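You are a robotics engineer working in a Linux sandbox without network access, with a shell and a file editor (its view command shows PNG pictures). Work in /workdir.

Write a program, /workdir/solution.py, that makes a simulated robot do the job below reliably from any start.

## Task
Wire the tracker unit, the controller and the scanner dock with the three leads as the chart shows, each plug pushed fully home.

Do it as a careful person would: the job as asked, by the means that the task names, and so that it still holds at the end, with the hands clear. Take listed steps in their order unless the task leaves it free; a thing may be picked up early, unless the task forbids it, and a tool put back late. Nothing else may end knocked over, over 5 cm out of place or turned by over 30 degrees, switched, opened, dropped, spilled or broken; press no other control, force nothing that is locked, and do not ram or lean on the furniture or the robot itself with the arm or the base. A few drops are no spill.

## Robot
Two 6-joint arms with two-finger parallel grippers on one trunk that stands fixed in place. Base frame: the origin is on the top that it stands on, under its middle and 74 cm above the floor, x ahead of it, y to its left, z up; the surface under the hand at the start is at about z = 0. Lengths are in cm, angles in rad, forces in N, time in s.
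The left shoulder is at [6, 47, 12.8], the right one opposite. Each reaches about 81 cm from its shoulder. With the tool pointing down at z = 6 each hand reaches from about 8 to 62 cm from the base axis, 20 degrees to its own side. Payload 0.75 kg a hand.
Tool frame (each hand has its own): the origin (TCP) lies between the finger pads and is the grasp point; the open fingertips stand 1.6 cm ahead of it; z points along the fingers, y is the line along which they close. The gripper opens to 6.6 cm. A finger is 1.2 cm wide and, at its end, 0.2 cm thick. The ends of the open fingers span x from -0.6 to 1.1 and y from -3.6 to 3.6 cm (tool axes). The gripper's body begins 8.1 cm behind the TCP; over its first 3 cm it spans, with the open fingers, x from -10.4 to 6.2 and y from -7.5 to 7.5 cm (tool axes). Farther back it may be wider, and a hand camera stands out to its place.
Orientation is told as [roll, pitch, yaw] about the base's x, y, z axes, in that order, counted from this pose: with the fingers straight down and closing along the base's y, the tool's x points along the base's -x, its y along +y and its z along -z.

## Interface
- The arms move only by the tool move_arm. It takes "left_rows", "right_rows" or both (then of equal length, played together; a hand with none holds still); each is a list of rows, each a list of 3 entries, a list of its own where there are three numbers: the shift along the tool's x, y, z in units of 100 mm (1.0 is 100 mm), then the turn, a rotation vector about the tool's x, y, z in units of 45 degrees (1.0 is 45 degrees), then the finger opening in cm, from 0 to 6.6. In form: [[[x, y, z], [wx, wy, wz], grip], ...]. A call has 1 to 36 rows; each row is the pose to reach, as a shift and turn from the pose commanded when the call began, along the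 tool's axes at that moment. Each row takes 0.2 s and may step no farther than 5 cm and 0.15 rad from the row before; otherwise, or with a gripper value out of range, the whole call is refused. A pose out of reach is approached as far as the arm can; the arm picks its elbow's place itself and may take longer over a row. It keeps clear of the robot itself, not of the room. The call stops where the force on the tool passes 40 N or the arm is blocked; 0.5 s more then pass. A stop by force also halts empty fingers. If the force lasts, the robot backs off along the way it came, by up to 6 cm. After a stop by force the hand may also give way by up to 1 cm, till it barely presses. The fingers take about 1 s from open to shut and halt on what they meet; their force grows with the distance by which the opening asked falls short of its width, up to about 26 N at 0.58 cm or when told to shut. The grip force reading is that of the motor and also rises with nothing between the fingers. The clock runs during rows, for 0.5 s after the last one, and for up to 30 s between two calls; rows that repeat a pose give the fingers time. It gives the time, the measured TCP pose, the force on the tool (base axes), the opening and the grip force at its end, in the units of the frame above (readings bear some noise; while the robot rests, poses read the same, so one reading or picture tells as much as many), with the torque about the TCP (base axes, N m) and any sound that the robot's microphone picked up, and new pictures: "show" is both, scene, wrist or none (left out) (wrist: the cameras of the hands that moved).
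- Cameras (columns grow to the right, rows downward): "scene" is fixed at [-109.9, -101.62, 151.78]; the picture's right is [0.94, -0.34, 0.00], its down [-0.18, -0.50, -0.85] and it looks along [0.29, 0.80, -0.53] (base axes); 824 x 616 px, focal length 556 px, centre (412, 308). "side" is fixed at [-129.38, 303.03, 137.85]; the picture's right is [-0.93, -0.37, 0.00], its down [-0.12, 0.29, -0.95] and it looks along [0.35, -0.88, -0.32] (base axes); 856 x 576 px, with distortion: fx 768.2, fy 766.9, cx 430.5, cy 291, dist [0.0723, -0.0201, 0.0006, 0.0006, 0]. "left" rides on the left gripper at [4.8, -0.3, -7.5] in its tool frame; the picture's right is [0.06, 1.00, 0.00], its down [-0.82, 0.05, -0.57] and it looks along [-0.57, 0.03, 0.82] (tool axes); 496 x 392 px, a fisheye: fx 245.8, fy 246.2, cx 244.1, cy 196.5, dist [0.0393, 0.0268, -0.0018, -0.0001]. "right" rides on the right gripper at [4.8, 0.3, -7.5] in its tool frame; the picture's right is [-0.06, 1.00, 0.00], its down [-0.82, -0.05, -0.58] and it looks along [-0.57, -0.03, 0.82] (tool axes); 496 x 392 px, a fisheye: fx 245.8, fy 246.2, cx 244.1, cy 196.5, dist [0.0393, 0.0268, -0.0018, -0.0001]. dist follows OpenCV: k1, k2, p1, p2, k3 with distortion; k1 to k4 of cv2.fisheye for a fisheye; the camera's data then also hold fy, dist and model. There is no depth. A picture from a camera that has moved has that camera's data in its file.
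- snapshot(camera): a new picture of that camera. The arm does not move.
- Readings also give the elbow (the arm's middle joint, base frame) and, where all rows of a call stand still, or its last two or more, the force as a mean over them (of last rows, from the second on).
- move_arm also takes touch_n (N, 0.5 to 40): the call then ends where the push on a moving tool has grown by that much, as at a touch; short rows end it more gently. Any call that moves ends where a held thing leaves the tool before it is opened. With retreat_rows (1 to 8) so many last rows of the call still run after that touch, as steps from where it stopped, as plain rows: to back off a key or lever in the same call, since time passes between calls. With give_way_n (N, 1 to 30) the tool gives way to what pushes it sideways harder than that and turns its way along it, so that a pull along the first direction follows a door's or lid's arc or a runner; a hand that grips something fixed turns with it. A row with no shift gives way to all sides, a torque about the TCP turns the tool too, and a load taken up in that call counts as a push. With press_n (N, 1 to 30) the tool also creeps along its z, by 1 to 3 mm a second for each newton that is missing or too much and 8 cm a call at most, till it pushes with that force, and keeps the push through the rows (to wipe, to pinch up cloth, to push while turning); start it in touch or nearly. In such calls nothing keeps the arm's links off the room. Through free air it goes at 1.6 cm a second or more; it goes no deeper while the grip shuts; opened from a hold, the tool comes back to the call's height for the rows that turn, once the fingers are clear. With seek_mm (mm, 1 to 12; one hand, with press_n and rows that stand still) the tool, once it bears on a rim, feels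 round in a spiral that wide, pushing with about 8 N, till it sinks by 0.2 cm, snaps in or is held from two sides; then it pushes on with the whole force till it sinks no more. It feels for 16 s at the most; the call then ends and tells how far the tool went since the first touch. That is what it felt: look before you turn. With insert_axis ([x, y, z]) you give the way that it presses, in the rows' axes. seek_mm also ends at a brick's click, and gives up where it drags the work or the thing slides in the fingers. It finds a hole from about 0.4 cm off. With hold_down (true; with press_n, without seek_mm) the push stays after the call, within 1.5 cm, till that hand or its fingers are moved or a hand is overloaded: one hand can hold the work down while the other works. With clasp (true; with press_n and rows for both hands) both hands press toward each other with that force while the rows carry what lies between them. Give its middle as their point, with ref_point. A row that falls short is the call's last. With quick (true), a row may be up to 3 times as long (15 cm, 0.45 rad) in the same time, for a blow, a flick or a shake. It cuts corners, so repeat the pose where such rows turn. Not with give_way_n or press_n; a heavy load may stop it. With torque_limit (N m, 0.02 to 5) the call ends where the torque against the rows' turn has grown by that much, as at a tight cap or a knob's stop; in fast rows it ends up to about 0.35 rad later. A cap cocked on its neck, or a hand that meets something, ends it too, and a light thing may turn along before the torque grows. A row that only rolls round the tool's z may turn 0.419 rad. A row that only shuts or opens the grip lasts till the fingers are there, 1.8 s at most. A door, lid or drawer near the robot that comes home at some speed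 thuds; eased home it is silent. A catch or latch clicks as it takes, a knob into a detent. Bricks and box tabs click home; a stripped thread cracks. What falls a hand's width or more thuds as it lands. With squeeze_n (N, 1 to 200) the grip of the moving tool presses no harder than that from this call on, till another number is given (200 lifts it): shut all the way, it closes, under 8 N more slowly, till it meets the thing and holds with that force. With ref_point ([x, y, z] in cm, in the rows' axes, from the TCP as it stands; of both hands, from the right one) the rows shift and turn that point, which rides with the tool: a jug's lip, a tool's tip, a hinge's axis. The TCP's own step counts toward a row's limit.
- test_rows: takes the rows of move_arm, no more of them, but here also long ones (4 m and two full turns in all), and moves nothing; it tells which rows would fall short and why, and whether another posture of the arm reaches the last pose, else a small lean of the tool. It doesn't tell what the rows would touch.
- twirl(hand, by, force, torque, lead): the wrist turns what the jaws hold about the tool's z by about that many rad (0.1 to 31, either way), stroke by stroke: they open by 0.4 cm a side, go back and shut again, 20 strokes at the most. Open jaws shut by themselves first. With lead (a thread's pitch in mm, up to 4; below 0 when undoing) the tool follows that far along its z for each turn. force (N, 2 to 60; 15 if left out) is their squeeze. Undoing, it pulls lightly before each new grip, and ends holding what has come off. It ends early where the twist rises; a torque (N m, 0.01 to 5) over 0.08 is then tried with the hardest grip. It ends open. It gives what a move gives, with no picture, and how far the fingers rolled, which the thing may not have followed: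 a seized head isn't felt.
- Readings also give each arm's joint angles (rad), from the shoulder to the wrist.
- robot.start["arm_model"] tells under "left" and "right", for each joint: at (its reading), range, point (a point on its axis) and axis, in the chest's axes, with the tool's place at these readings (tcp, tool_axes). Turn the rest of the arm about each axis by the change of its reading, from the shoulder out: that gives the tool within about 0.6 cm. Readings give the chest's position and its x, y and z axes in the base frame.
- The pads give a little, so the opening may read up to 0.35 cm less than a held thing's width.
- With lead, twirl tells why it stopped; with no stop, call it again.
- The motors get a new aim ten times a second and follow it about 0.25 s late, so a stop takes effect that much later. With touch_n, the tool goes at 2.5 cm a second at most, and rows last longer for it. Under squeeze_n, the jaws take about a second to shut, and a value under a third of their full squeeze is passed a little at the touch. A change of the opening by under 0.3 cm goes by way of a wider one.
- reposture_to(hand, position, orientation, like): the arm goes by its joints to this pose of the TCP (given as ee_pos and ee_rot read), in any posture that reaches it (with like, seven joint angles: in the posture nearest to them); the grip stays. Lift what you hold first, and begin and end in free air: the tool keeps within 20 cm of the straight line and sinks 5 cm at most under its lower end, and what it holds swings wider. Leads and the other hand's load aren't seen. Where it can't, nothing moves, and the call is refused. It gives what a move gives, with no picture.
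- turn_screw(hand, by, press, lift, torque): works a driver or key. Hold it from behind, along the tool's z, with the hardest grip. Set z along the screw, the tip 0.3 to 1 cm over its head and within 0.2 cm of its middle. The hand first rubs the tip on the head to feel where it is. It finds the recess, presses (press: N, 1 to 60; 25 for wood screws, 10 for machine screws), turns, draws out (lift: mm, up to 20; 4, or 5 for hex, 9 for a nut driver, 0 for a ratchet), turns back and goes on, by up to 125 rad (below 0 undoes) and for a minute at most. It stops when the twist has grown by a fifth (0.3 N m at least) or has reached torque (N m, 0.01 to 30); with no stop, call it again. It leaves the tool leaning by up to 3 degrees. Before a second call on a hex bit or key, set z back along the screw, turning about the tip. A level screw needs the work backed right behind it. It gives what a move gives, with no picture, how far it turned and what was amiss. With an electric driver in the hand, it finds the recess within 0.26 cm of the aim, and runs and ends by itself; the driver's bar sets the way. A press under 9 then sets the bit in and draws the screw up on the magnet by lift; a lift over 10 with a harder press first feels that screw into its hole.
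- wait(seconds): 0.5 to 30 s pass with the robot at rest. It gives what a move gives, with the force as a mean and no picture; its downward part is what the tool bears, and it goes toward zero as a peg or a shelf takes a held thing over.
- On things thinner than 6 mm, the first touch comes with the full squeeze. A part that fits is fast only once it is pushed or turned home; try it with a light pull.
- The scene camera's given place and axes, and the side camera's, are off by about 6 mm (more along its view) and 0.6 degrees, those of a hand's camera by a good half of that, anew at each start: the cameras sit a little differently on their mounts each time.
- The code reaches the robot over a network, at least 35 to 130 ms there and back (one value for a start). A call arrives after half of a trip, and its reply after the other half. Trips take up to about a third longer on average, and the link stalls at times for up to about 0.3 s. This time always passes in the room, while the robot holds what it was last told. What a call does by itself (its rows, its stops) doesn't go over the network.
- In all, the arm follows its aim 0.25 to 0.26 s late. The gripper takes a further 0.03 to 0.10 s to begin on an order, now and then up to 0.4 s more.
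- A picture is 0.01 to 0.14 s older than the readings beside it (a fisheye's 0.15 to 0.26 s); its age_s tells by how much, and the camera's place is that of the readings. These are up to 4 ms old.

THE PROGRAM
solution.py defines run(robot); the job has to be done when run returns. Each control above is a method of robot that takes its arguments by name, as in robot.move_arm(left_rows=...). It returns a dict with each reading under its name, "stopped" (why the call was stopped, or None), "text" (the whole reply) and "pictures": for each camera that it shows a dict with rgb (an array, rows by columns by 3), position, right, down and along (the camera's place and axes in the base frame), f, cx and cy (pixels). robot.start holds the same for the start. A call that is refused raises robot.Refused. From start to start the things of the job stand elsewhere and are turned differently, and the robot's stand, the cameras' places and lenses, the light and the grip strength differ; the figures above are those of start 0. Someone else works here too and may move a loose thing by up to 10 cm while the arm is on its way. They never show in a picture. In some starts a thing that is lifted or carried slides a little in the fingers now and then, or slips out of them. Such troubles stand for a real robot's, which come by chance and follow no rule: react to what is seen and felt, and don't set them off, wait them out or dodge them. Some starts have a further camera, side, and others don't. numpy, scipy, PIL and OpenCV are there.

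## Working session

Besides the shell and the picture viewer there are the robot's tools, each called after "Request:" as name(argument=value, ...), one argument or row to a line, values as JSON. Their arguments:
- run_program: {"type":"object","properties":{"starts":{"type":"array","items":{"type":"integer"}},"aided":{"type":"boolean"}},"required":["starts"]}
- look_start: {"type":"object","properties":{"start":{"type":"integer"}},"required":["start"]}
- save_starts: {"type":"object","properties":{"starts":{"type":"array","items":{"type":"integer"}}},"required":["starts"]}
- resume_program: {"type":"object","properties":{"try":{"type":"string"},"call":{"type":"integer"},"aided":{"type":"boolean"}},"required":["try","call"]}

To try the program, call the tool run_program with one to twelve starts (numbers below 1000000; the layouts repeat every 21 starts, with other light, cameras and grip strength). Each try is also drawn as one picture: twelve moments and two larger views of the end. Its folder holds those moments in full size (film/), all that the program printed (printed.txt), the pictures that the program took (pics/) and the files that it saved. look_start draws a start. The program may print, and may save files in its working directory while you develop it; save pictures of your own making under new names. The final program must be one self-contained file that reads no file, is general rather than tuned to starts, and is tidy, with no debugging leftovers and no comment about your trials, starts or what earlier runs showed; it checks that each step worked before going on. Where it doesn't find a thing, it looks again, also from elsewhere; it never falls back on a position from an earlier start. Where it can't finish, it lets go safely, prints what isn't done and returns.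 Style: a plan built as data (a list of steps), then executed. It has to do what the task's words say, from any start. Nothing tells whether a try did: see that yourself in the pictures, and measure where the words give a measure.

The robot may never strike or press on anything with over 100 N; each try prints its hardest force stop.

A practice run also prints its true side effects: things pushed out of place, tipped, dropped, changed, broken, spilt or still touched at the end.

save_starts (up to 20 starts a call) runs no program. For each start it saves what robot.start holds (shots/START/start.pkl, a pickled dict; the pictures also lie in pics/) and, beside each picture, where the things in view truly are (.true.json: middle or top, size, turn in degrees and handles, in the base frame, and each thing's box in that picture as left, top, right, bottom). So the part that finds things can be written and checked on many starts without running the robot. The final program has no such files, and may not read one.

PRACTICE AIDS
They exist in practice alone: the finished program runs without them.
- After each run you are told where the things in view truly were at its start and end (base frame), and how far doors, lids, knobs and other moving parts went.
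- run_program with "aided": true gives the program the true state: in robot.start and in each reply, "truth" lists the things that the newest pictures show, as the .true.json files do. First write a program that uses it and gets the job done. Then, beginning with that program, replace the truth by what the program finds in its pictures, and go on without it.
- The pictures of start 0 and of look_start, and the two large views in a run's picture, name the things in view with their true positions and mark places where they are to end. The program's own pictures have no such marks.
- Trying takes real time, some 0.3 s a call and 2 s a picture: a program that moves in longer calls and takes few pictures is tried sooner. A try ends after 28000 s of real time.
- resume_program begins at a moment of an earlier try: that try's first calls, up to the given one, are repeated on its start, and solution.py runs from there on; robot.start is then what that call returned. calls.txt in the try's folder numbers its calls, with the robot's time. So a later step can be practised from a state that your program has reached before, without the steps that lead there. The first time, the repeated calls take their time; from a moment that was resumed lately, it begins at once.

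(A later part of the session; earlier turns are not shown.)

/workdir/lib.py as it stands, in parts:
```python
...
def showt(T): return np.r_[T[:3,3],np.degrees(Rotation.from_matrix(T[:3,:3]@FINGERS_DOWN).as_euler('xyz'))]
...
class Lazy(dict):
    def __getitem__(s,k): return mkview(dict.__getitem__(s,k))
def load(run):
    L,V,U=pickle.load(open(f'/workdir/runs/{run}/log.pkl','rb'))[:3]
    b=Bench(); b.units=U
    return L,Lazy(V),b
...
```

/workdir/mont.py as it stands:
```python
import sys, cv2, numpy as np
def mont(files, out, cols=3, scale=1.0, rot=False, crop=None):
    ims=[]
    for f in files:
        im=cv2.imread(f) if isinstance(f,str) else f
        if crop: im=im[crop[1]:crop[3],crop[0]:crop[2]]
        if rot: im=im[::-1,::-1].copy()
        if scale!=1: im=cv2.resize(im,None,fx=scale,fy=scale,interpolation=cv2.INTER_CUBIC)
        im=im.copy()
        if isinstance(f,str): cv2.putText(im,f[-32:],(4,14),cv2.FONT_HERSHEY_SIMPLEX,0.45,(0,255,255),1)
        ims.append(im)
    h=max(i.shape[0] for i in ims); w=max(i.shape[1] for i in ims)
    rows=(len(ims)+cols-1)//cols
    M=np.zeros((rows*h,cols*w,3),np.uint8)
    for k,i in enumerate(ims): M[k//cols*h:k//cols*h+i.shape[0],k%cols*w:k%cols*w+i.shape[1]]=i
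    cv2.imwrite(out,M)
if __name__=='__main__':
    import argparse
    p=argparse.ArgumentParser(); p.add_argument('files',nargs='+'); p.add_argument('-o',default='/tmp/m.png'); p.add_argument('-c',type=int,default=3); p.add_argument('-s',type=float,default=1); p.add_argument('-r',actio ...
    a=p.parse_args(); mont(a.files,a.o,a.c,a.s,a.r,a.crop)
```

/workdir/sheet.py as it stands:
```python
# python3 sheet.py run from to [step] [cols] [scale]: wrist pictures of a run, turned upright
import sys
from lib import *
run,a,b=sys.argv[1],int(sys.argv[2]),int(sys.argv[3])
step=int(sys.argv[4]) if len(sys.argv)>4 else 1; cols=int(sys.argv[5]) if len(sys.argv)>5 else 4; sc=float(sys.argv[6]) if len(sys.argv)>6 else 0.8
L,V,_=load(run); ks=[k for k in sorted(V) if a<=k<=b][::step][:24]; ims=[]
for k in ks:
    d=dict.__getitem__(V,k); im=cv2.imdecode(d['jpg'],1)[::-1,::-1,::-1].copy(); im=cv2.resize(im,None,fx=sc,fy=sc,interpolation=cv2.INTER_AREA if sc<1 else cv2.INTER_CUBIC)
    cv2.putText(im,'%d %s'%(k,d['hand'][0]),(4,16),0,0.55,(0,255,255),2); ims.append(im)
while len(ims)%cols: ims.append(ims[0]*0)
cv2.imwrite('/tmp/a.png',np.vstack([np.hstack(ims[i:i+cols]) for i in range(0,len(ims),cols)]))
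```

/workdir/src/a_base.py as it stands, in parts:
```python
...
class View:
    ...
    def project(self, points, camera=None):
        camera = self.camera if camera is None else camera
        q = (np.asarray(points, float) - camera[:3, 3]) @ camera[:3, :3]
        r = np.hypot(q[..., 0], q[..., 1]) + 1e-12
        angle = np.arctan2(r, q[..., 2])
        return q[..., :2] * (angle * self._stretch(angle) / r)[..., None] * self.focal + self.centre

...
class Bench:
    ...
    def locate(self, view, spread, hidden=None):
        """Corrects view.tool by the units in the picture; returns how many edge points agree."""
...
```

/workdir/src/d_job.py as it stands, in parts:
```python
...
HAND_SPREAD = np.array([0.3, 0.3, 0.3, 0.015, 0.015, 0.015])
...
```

View /tmp/b.png

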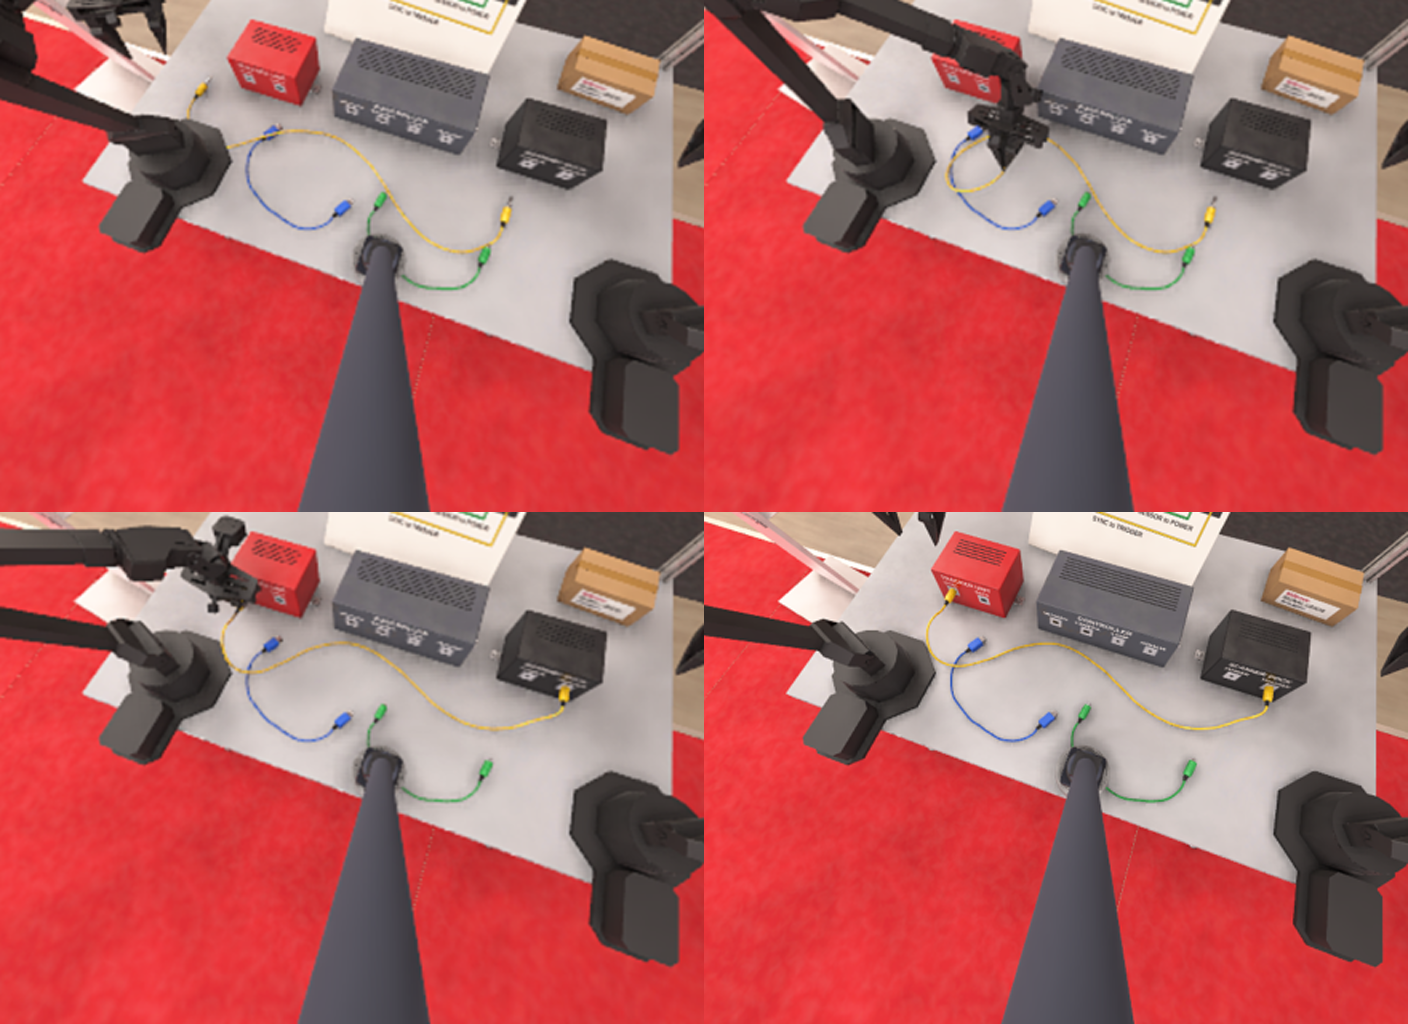

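View /tmp/a.png

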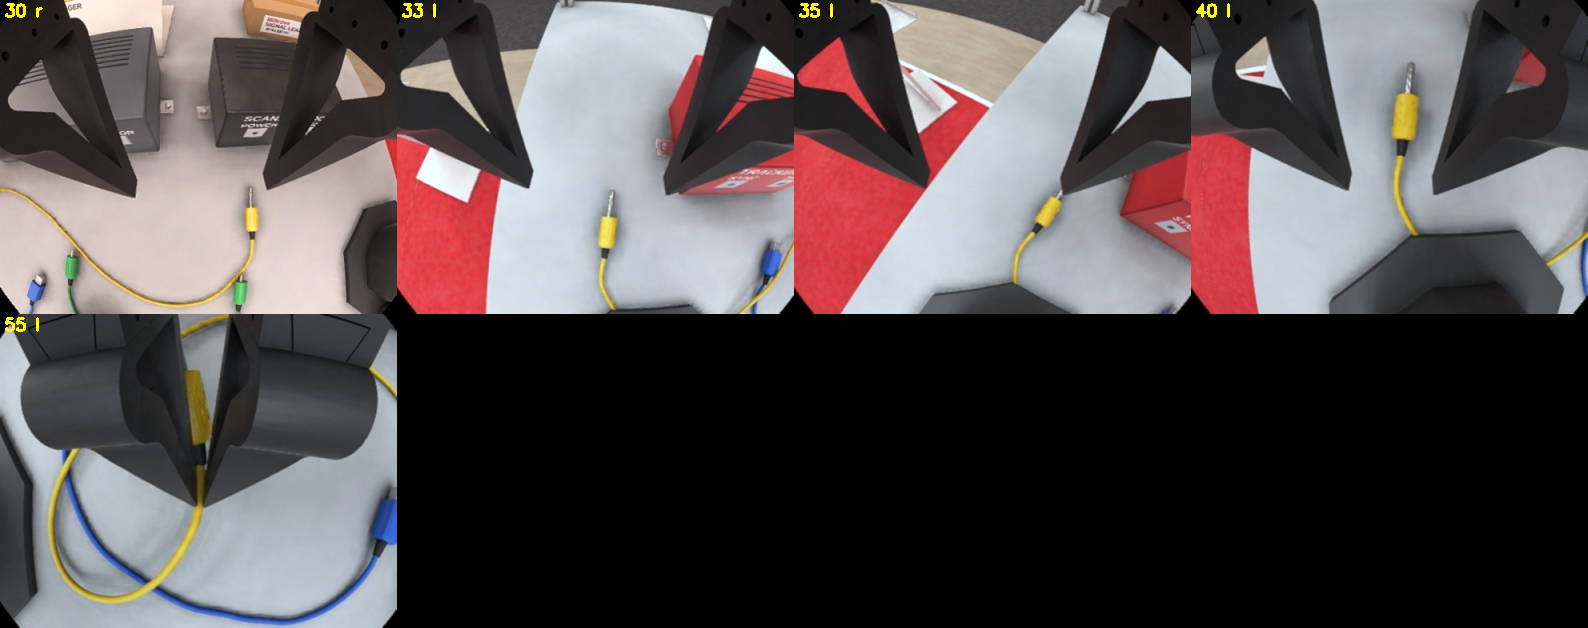

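```bash
cd /workdir; cat lib.py; python3 - <<'E'
from lib import *
L,V,b=load('022_start20')
for i in range(46,56):
    n,k,r=L[i]
    print(i+1,n,len(k.get('left_rows',[])) if isinstance(k,dict) else '', r['text'][:700] if n=='move_arm' else '')
E
```

```text
import pickle, sys, os
for f in ('a_base','b_plug','b_chart','c_hand','d_job'):
    exec(compile(open(f'/workdir/src/{f}.py').read(),f,'exec'))
from mont import mont
np.set_printoptions(precision=3, suppress=True, linewidth=200)
def show(T): return np.r_[T[:3,3],np.degrees(Rotation.from_matrix(T[:3,:3]).as_euler('xyz'))]
def showt(T): return np.r_[T[:3,3],np.degrees(Rotation.from_matrix(T[:3,:3]@FINGERS_DOWN).as_euler('xyz'))]
def deg(t): return np.r_[t[:3],np.degrees(t[3:])]
def mkview(d):
    v=View.__new__(View); v.__dict__.update(d); v.rgb=cv2.imdecode(d['jpg'],1)
    v.smooth=cv2.GaussianBlur(v.rgb.astype(np.float32),(0,0),0.5); v.mask_fingers(); return v
class Lazy(dict):
    def __getitem__(s,k): return mkview(dict.__getitem__(s,k))
def load(run):
    L,V,U=pickle.load(open(f'/workdir/runs/{run}/log.pkl','rb'))[:3]
    b=Bench(); b.units=U
    return L,Lazy(V),b
def draw(v,pts,c=None,S=4,size=120):
    P=[v.project(p) for p in pts]
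    if c is None: c=P[0].mean(0).astype(int)
    im=cv2.resize(cv2.getRectSubPix(v.rgb[...,::-1].copy(),(size,size),(float(c[0])-.5,float(c[1])-.5)),None,fx=S,fy=S,interpolation=cv2.INTER_CUBIC)
    for p,col in zip(P,[(0,0,255),(255,255,0),(255,0,255),(0,255,0)]*3):
        for q in p: cv2.circle(im,tuple(np.round((q-c+size/2+.5)*S-.5).astype(int)),1,col,-1)
    return im
47 move_arm 3 time_s: 87.8
left_ee_pos: [21.23, 52.25, 1.56]
left_ee_rot: [-0.012, 0.497, 0.038]
left_ft_force: [-0.1, -0.9, -2.8]
left_mean force: [-0.52, -0.71, -2.25]
left_moment: [0.01, 0.05, 0.03]
left_finger_gap: 4.02
left_finger_force: 0.2
left_joint angles: [-0.232, 0.028, 0.0, 2.443, -0.087, 1.164, -0.136]
left_elbow: [12.56, 48.55, 42.38]
right_ee_pos: [23.6, -38.54, 24.93]
right_ee_rot: [0.007, 0.04, -0.031]
right_ft_force: [0.8, 1.4, 1.7]
right_mean force: [0.84, 0.75, 0.36]
right_moment: [0.01, 0.01, -0.02]
right_finger_gap: 6.61
right_finger_force: 0.0
right_joint angles: [0.424, -0.518, 0.0, 1.986, 0.024, 1.705, 0.457]
right_elbow: [-2.74, -51.01, 41.69]
left joints allow a turn about the t
48 move_arm 3 time_s: 89.6
left_ee_pos: [21.27, 52.28, 1.6]
left_ee_rot: [-0.016, 0.494, 0.035]
left_ft_force: [0.4, -0.4, 0.6]
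left_mean force: [0.45, -0.52, -1.01]
left_moment: [0.02, 0.01, 0.03]
left_finger_gap: 0.25
left_finger_force: 32.7
left_joint angles: [-0.234, 0.024, 0.0, 2.443, -0.086, 1.164, -0.143]
left_elbow: [12.31, 48.72, 42.58]
right_ee_pos: [23.6, -38.55, 24.92]
right_ee_rot: [0.007, 0.04, -0.031]
right_ft_force: [1.2, 0.5, 0.6]
right_mean force: [0.94, 0.87, 0.36]
right_moment: [0.04, 0.01, -0.03]
right_finger_gap: 6.61
right_finger_force: 0.1
right_joint angles: [0.424, -0.518, 0.0, 1.986, 0.024, 1.705, 0.457]
right_elbow: [-2.74, -51.01, 41.69]
left joints allow a turn about the tool
49 test_rows 28 
50 move_arm 28 time_s: 95.9
left_ee_pos: [13.12, 20.61, 4.97]
left_ee_rot: [-0.021, 0.478, 0.032]
left_ft_force: [-0.2, -0.8, 1.6]
left_mean force: [-14.27, 14.67, 34.0]
left_moment: [0.0, -0.56, 0.03]
left_finger_gap: 0.25
left_finger_force: 33.6
left_joint angles: [1.005, 0.061, 0.0, 2.225, 0.464, 1.138, 0.784]
left_elbow: [10.12, 40.21, 42.3]
right_ee_pos: [23.59, -38.57, 24.92]
right_ee_rot: [0.007, 0.04, -0.031]
right_ft_force: [0.7, 0.5, 1.3]
right_mean force: [0.34, 1.36, -0.21]
right_moment: [-0.01, 0.05, 0.0]
right_finger_gap: 6.61
right_finger_force: 0.1
right_joint angles: [0.422, -0.518, 0.0, 1.986, 0.024, 1.707, 0.456]
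right_elbow: [-2.74, -51.01, 41.69]
left joints allow a turn about the tool
51 move_arm 7 time_s: 98.0
left_ee_pos: [10.12, 20.57, 4.96]
left_ee_rot: [-0.019, 0.478, 0.028]
left_ft_force: [1.8, -2.9, -1.4]
left_mean force: [2.34, -3.25, -1.36]
left_moment: [0.05, 0.0, -0.09]
left_finger_gap: 0.25
left_finger_force: 33.2
left_joint angles: [1.094, 0.023, 0.0, 2.278, 0.496, 1.098, 0.84]
left_elbow: [8.84, 41.09, 42.76]
right_ee_pos: [23.58, -38.57, 24.91]
right_ee_rot: [0.007, 0.04, -0.031]
right_ft_force: [0.2, 0.0, -0.2]
right_mean force: [0.39, -0.01, 0.47]
right_moment: [0.0, 0.08, 0.04]
right_finger_gap: 6.61
right_finger_force: 0.0
right_joint angles: [0.422, -0.518, 0.0, 1.988, 0.024, 1.705, 0.456]
right_elbow: [-2.74, -51.01, 41.69]
left joints allow a turn about the tool's
52 test_rows 23 
53 test_rows 12 
54 move_arm 7 time_s: 100.2
left_ee_pos: [11.1, 24.19, 3.6]
left_ee_rot: [-0.017, 0.511, 0.058]
left_ft_force: [-0.6, -1.1, 2.4]
left_mean force: [0.01, -1.0, 1.31]
left_moment: [0.08, -0.03, 0.01]
left_finger_gap: 0.25
left_finger_force: 32.7
left_joint angles: [0.976, -0.003, 0.0, 2.388, 0.51, 1.08, 0.719]
left_elbow: [9.29, 42.11, 42.86]
right_ee_pos: [23.58, -38.57, 24.9]
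right_ee_rot: [0.007, 0.04, -0.031]
right_ft_force: [0.2, -0.3, 0.5]
right_mean force: [0.44, 0.11, 0.83]
right_moment: [-0.02, 0.06, -0.01]
right_finger_gap: 6.61
right_finger_force: 0.0
right_joint angles: [0.422, -0.518, 0.0, 1.988, 0.024, 1.705, 0.456]
right_elbow: [-2.74, -51.01, 41.69]
left joints allow a turn about the tool's 
55 snapshot 0 
56 move_arm 5 time_s: 101.9
left_ee_pos: [11.25, 23.95, 1.77]
left_ee_rot: [-0.024, 0.517, 0.061]
left_ft_force: [0.2, -0.7, 2.6]
left_mean force: [-0.05, -0.8, 1.84]
left_moment: [0.07, 0.04, 0.0]
left_finger_gap: 0.25
left_finger_force: 32.9
left_joint angles: [0.97, 0.059, 0.0, 2.4, 0.538, 1.016, 0.67]
left_elbow: [10.32, 40.72, 42.53]
right_ee_pos: [23.58, -38.57, 24.9]
right_ee_rot: [0.007, 0.04, -0.031]
right_ft_force: [1.7, -0.4, 0.9]
right_mean force: [0.77, 0.41, 0.82]
right_moment: [-0.01, 0.04, 0.01]
right_finger_gap: 6.61
right_finger_force: 0.1
right_joint angles: [0.422, -0.518, 0.0, 1.988, 0.024, 1.705, 0.456]
right_elbow: [-2.74, -51.01, 41.69]
left joints allow a turn about the tool's z o
```

```bash
cd /workdir; python3 -c "
import cv2,numpy as np,glob
ims=[]
for r in sorted(glob.glob('runs/019_*')+glob.glob('runs/020_*')):
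    f=sorted(glob.glob(r+'/film/*.png'))
    if not f: continue
    i=cv2.imread(f[-1])[90:330,130:550].copy(); cv2.putText(i,r[5:],(4,230),0,0.5,(0,255,255),2); ims.append(i)
print(len(ims))
while len(ims)%4: ims.append(ims[0]*0)
cv2.imwrite('/tmp/b.png',np.vstack([np.hstack(ims[i:i+4]) for i in range(0,len(ims),4)]))"
```

```text
20
```

View /tmp/b.png

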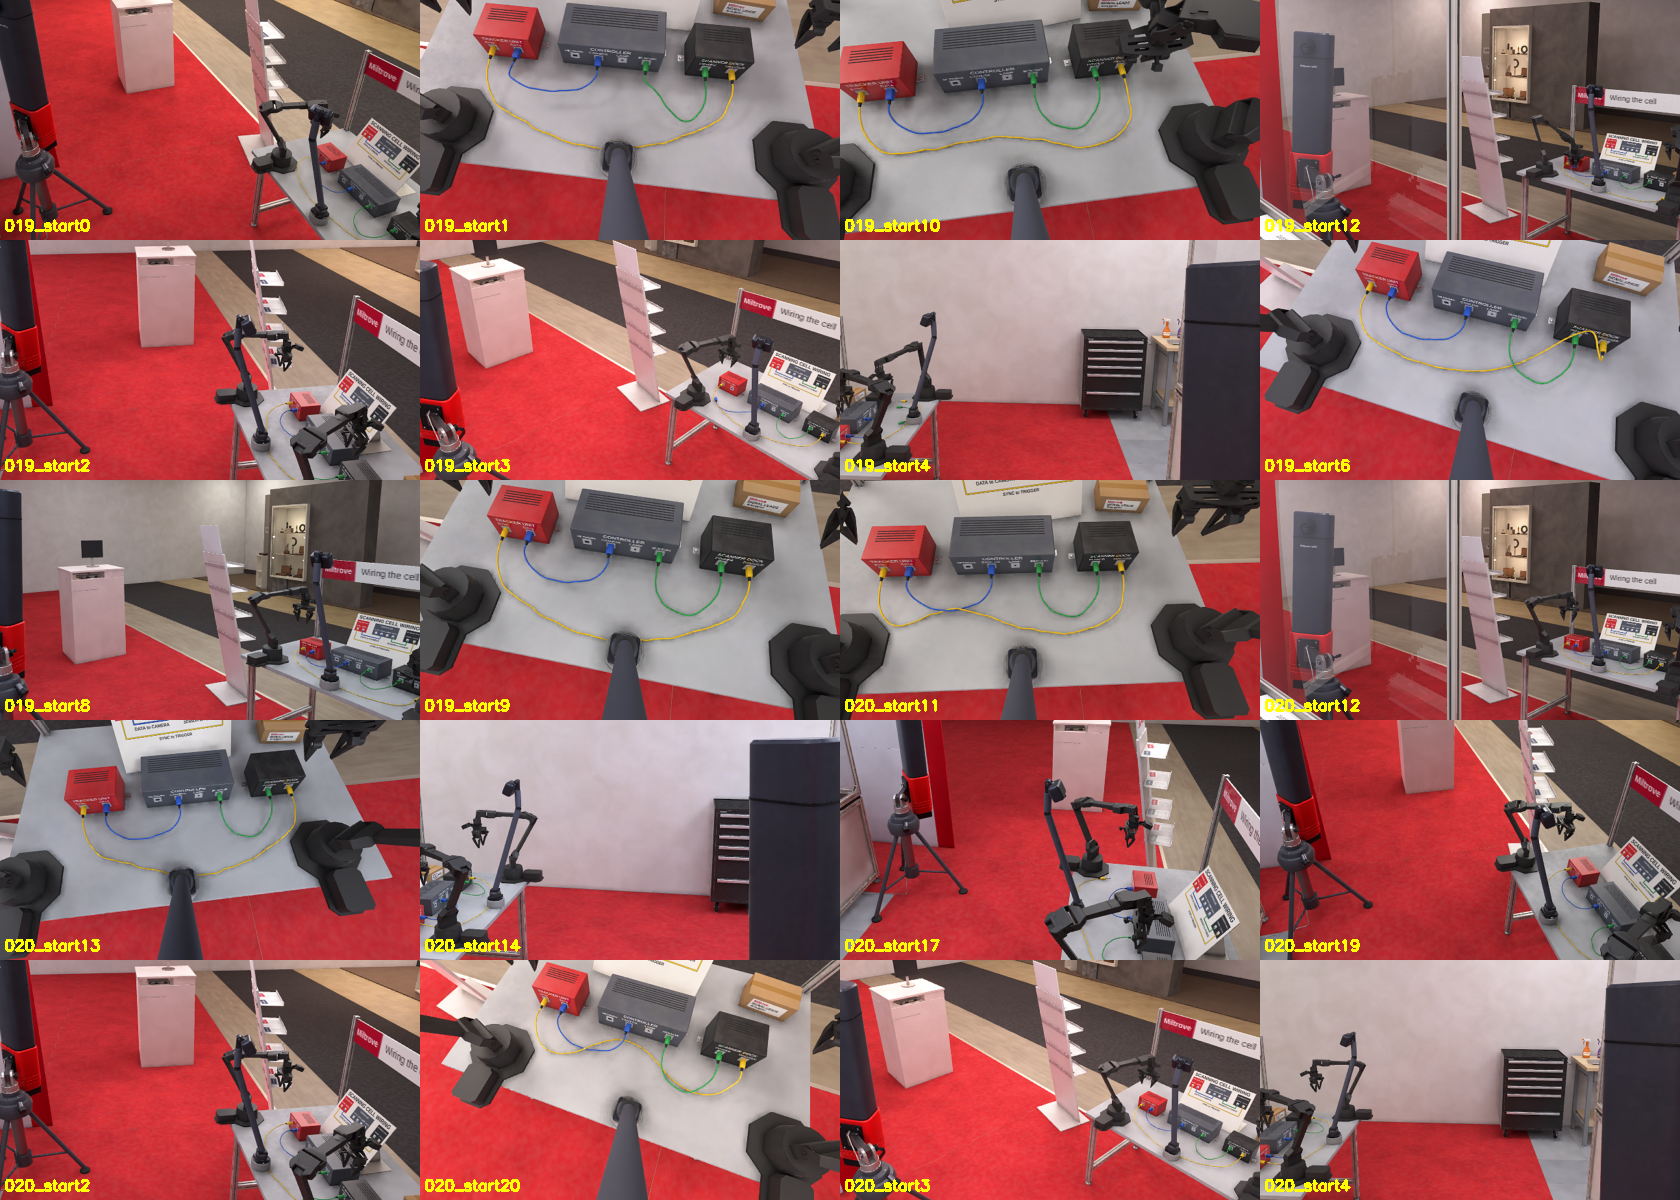

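```bash
cd /workdir; python3 sheet.py 022_start12 30 52 1 4 0.8; python3 - <<'E'
from lib import *
L,V,b=load('022_start12')
for i in range(37,52):
    n,k,r=L[i]
    print(i+1,n, [r[x] for x in ('left_ee_pos','left_ee_rot','left_ft_force','left_finger_gap')] if n=='move_arm' else '')
for k in (33,35,40):
    if k in V: v=V[k]; print(k,showt(v.read),showt(v.tool))
E
```

```text
38 test_rows 
39 move_arm [[2.02, 32.76, 6.04], [0.019, -0.253, 0.867], [0.1, -0.3, 3.1], 3.99]
40 snapshot 
41 move_arm [[1.04, 33.32, 2.99], [0.016, -0.246, 0.871], [0.1, -1.1, 1.6], 3.99]
42 move_arm [[0.97, 33.33, 2.79], [0.026, -0.237, 0.875], [-0.8, -0.2, 1.8], 3.99]
43 move_arm [[0.98, 33.28, 2.56], [0.026, -0.237, 0.867], [0.7, -0.9, 1.6], 3.99]
44 move_arm [[1.0, 33.46, 2.4], [0.028, -0.245, 0.862], [0.7, 0.7, 0.9], 3.99]
45 move_arm [[0.98, 33.19, 2.21], [0.021, -0.236, 0.871], [-2.0, 0.0, 1.6], 3.99]
46 move_arm [[0.96, 33.34, 1.99], [0.023, -0.244, 0.871], [-0.9, -1.0, 1.9], 3.99]
47 move_arm [[0.96, 33.29, 1.86], [0.024, -0.239, 0.869], [-1.0, 0.4, 9.8], 4.04]
48 move_arm [[0.98, 33.32, 2.26], [0.028, -0.23, 0.876], [1.5, 0.3, -3.0], 4.01]
49 move_arm [[0.97, 33.3, 2.31], [0.028, -0.23, 0.878], [0.4, 0.4, 0.4], 0.01]
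50 move_arm [[1.0, 33.26, 2.32], [0.026, -0.23, 0.876], [1.0, 0.9, -0.6], 3.5]
51 move_arm [[0.85, 33.54, 14.11], [0.031, -0.227, 0.878], [0.3, 1.1, -2.7], 3.51]
52 move_arm [[24.02, 37.78, 25.21], [-0.059, 0.066, 0.027], [-2.7, 0.2, -3.4], 6.61]
33 [20.53  34.61  14.04  -1.375 13.866  2.693] [20.61  34.936 13.659  1.275 10.864  0.366]
35 [  7.33   28.37   14.16   -2.693   9.511 -84.11 ] [  7.73   27.877  13.709   1.18    9.007 -86.512]
40 [  2.02   32.76    6.04    1.089 -14.496  49.675] [  2.05   32.572   5.799  -0.301 -17.983  47.176]
```

View /tmp/a.png

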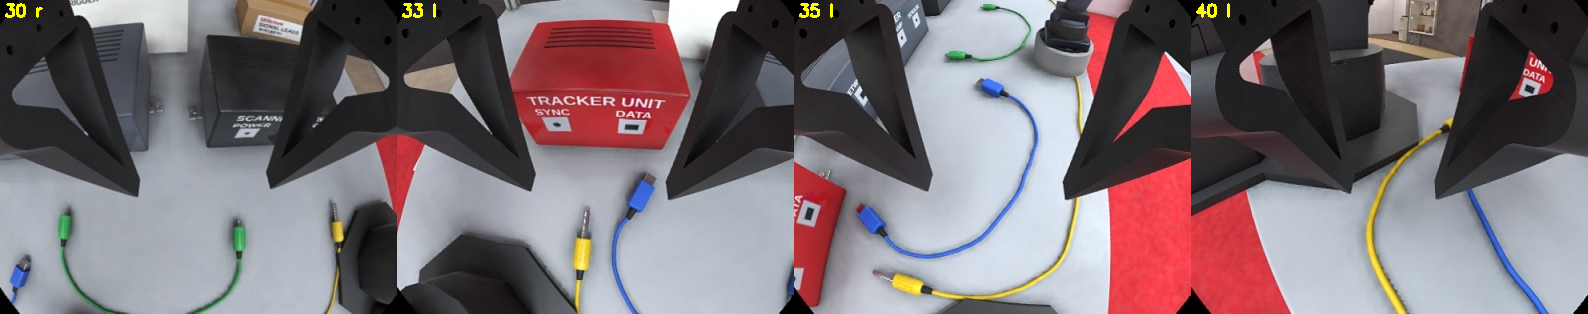

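```bash
cd /workdir; python3 - <<'E'
from lib import *
import pickle
st=pickle.load(open('shots/0/start.pkl','rb'))
print(st['arm_model']['left']['point'][:2], st['chest position'])
ims=[]
for run,k in (('022_start12',33),('022_start20',40),('022_start20',33),('022_start12',30)):
    L,V,b=load(run); v=V[k]
    s=1 if v.hand=='left' else -1
    X,Y=np.meshgrid(np.arange(28,-8,-0.07),s*47+np.arange(20,-20,-0.07),indexing='ij')
    P=np.stack([X,Y,0*X+0.5],-1); px=v.project(P).astype(np.float32)
    im=cv2.remap(v.rgb[...,::-1].copy(),px[...,0],px[...,1],1)
    im=np.clip((im/255.)**0.6*255,0,255).astype(np.uint8)
    c=np.array(st['arm_model'][v.hand]['point'][0][:2])
    def pix(p): return (int((s*47+20-p[1])/0.07),int((28-p[0])/0.07))
    for R in (10,11,12): cv2.circle(im,pix(c),int(R/0.07),(0,0,255),1)
    ims.append(im)
cv2.imwrite('/tmp/b.png',np.vstack([np.hstack(ims[:2]),np.hstack(ims[2:])]))
E
```

```text
[[6.0, 47.0, -4.8], [6.0, 47.0, 0.0]] [0.01, 0.02, 12.82]
```

View /tmp/b.png

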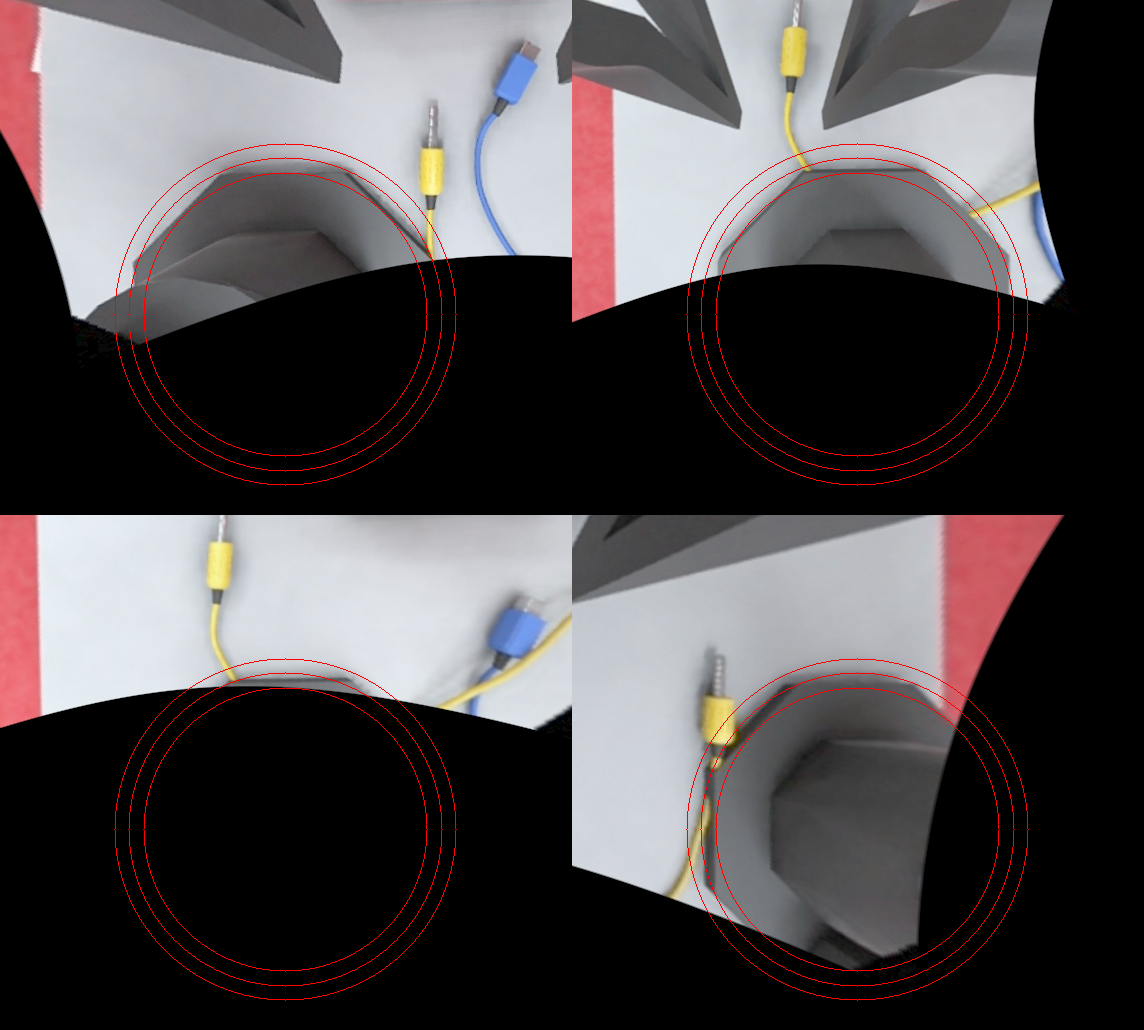

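```bash
cd /workdir; python3 - <<'E'
from lib import *
ims=[]
for run in ('020_start11','020_start12','020_start13','020_start14','020_start3','020_start20'):
    L,V,b=load(run)
    ks=[k for k in sorted(V) if k<45]
    for k in ks:
        d=dict.__getitem__(V,k); t=showt(d['tool'])
        if abs(abs(t[1])-42)<2 and t[4]>10:
            v=V[k]; s=1 if v.hand=='left' else -1
            X,Y=np.meshgrid(np.arange(30,-4,-0.1),s*40+np.arange(20,-20,-0.1),indexing='ij')
            P=np.stack([X,Y,0*X+0.5],-1); px=v.project(P).astype(np.float32)
            im=cv2.remap(v.rgb[...,::-1].copy(),px[...,0],px[...,1],1)
            im=np.clip((im/255.)**0.6*255,0,255).astype(np.uint8)
            a=np.pi/8+np.arange(8)*np.pi/4; o=np.c_[6+11.04*np.cos(a),47*s+11.04*np.sin(a)]
            cv2.polylines(im,[np.int32(np.c_[(s*40+20-o[:,1])/0.1,(30-o[:,0])/0.1])],True,(0,0,255),1)
            cv2.putText(im,'%s %d'%(run[4:],b.locate(v,HAND_SPREAD)),(4,16),0,0.5,(0,0,0),1)
            ims.append(im)
ims=ims[:12]
while len(ims)%4: ims.append(ims[0]*0)
cv2.imwrite('/tmp/b.png',np.vstack([np.hstack(ims[i:i+4]) for i in range(0,len(ims),4)]))
E
```

```text
(no output)
```

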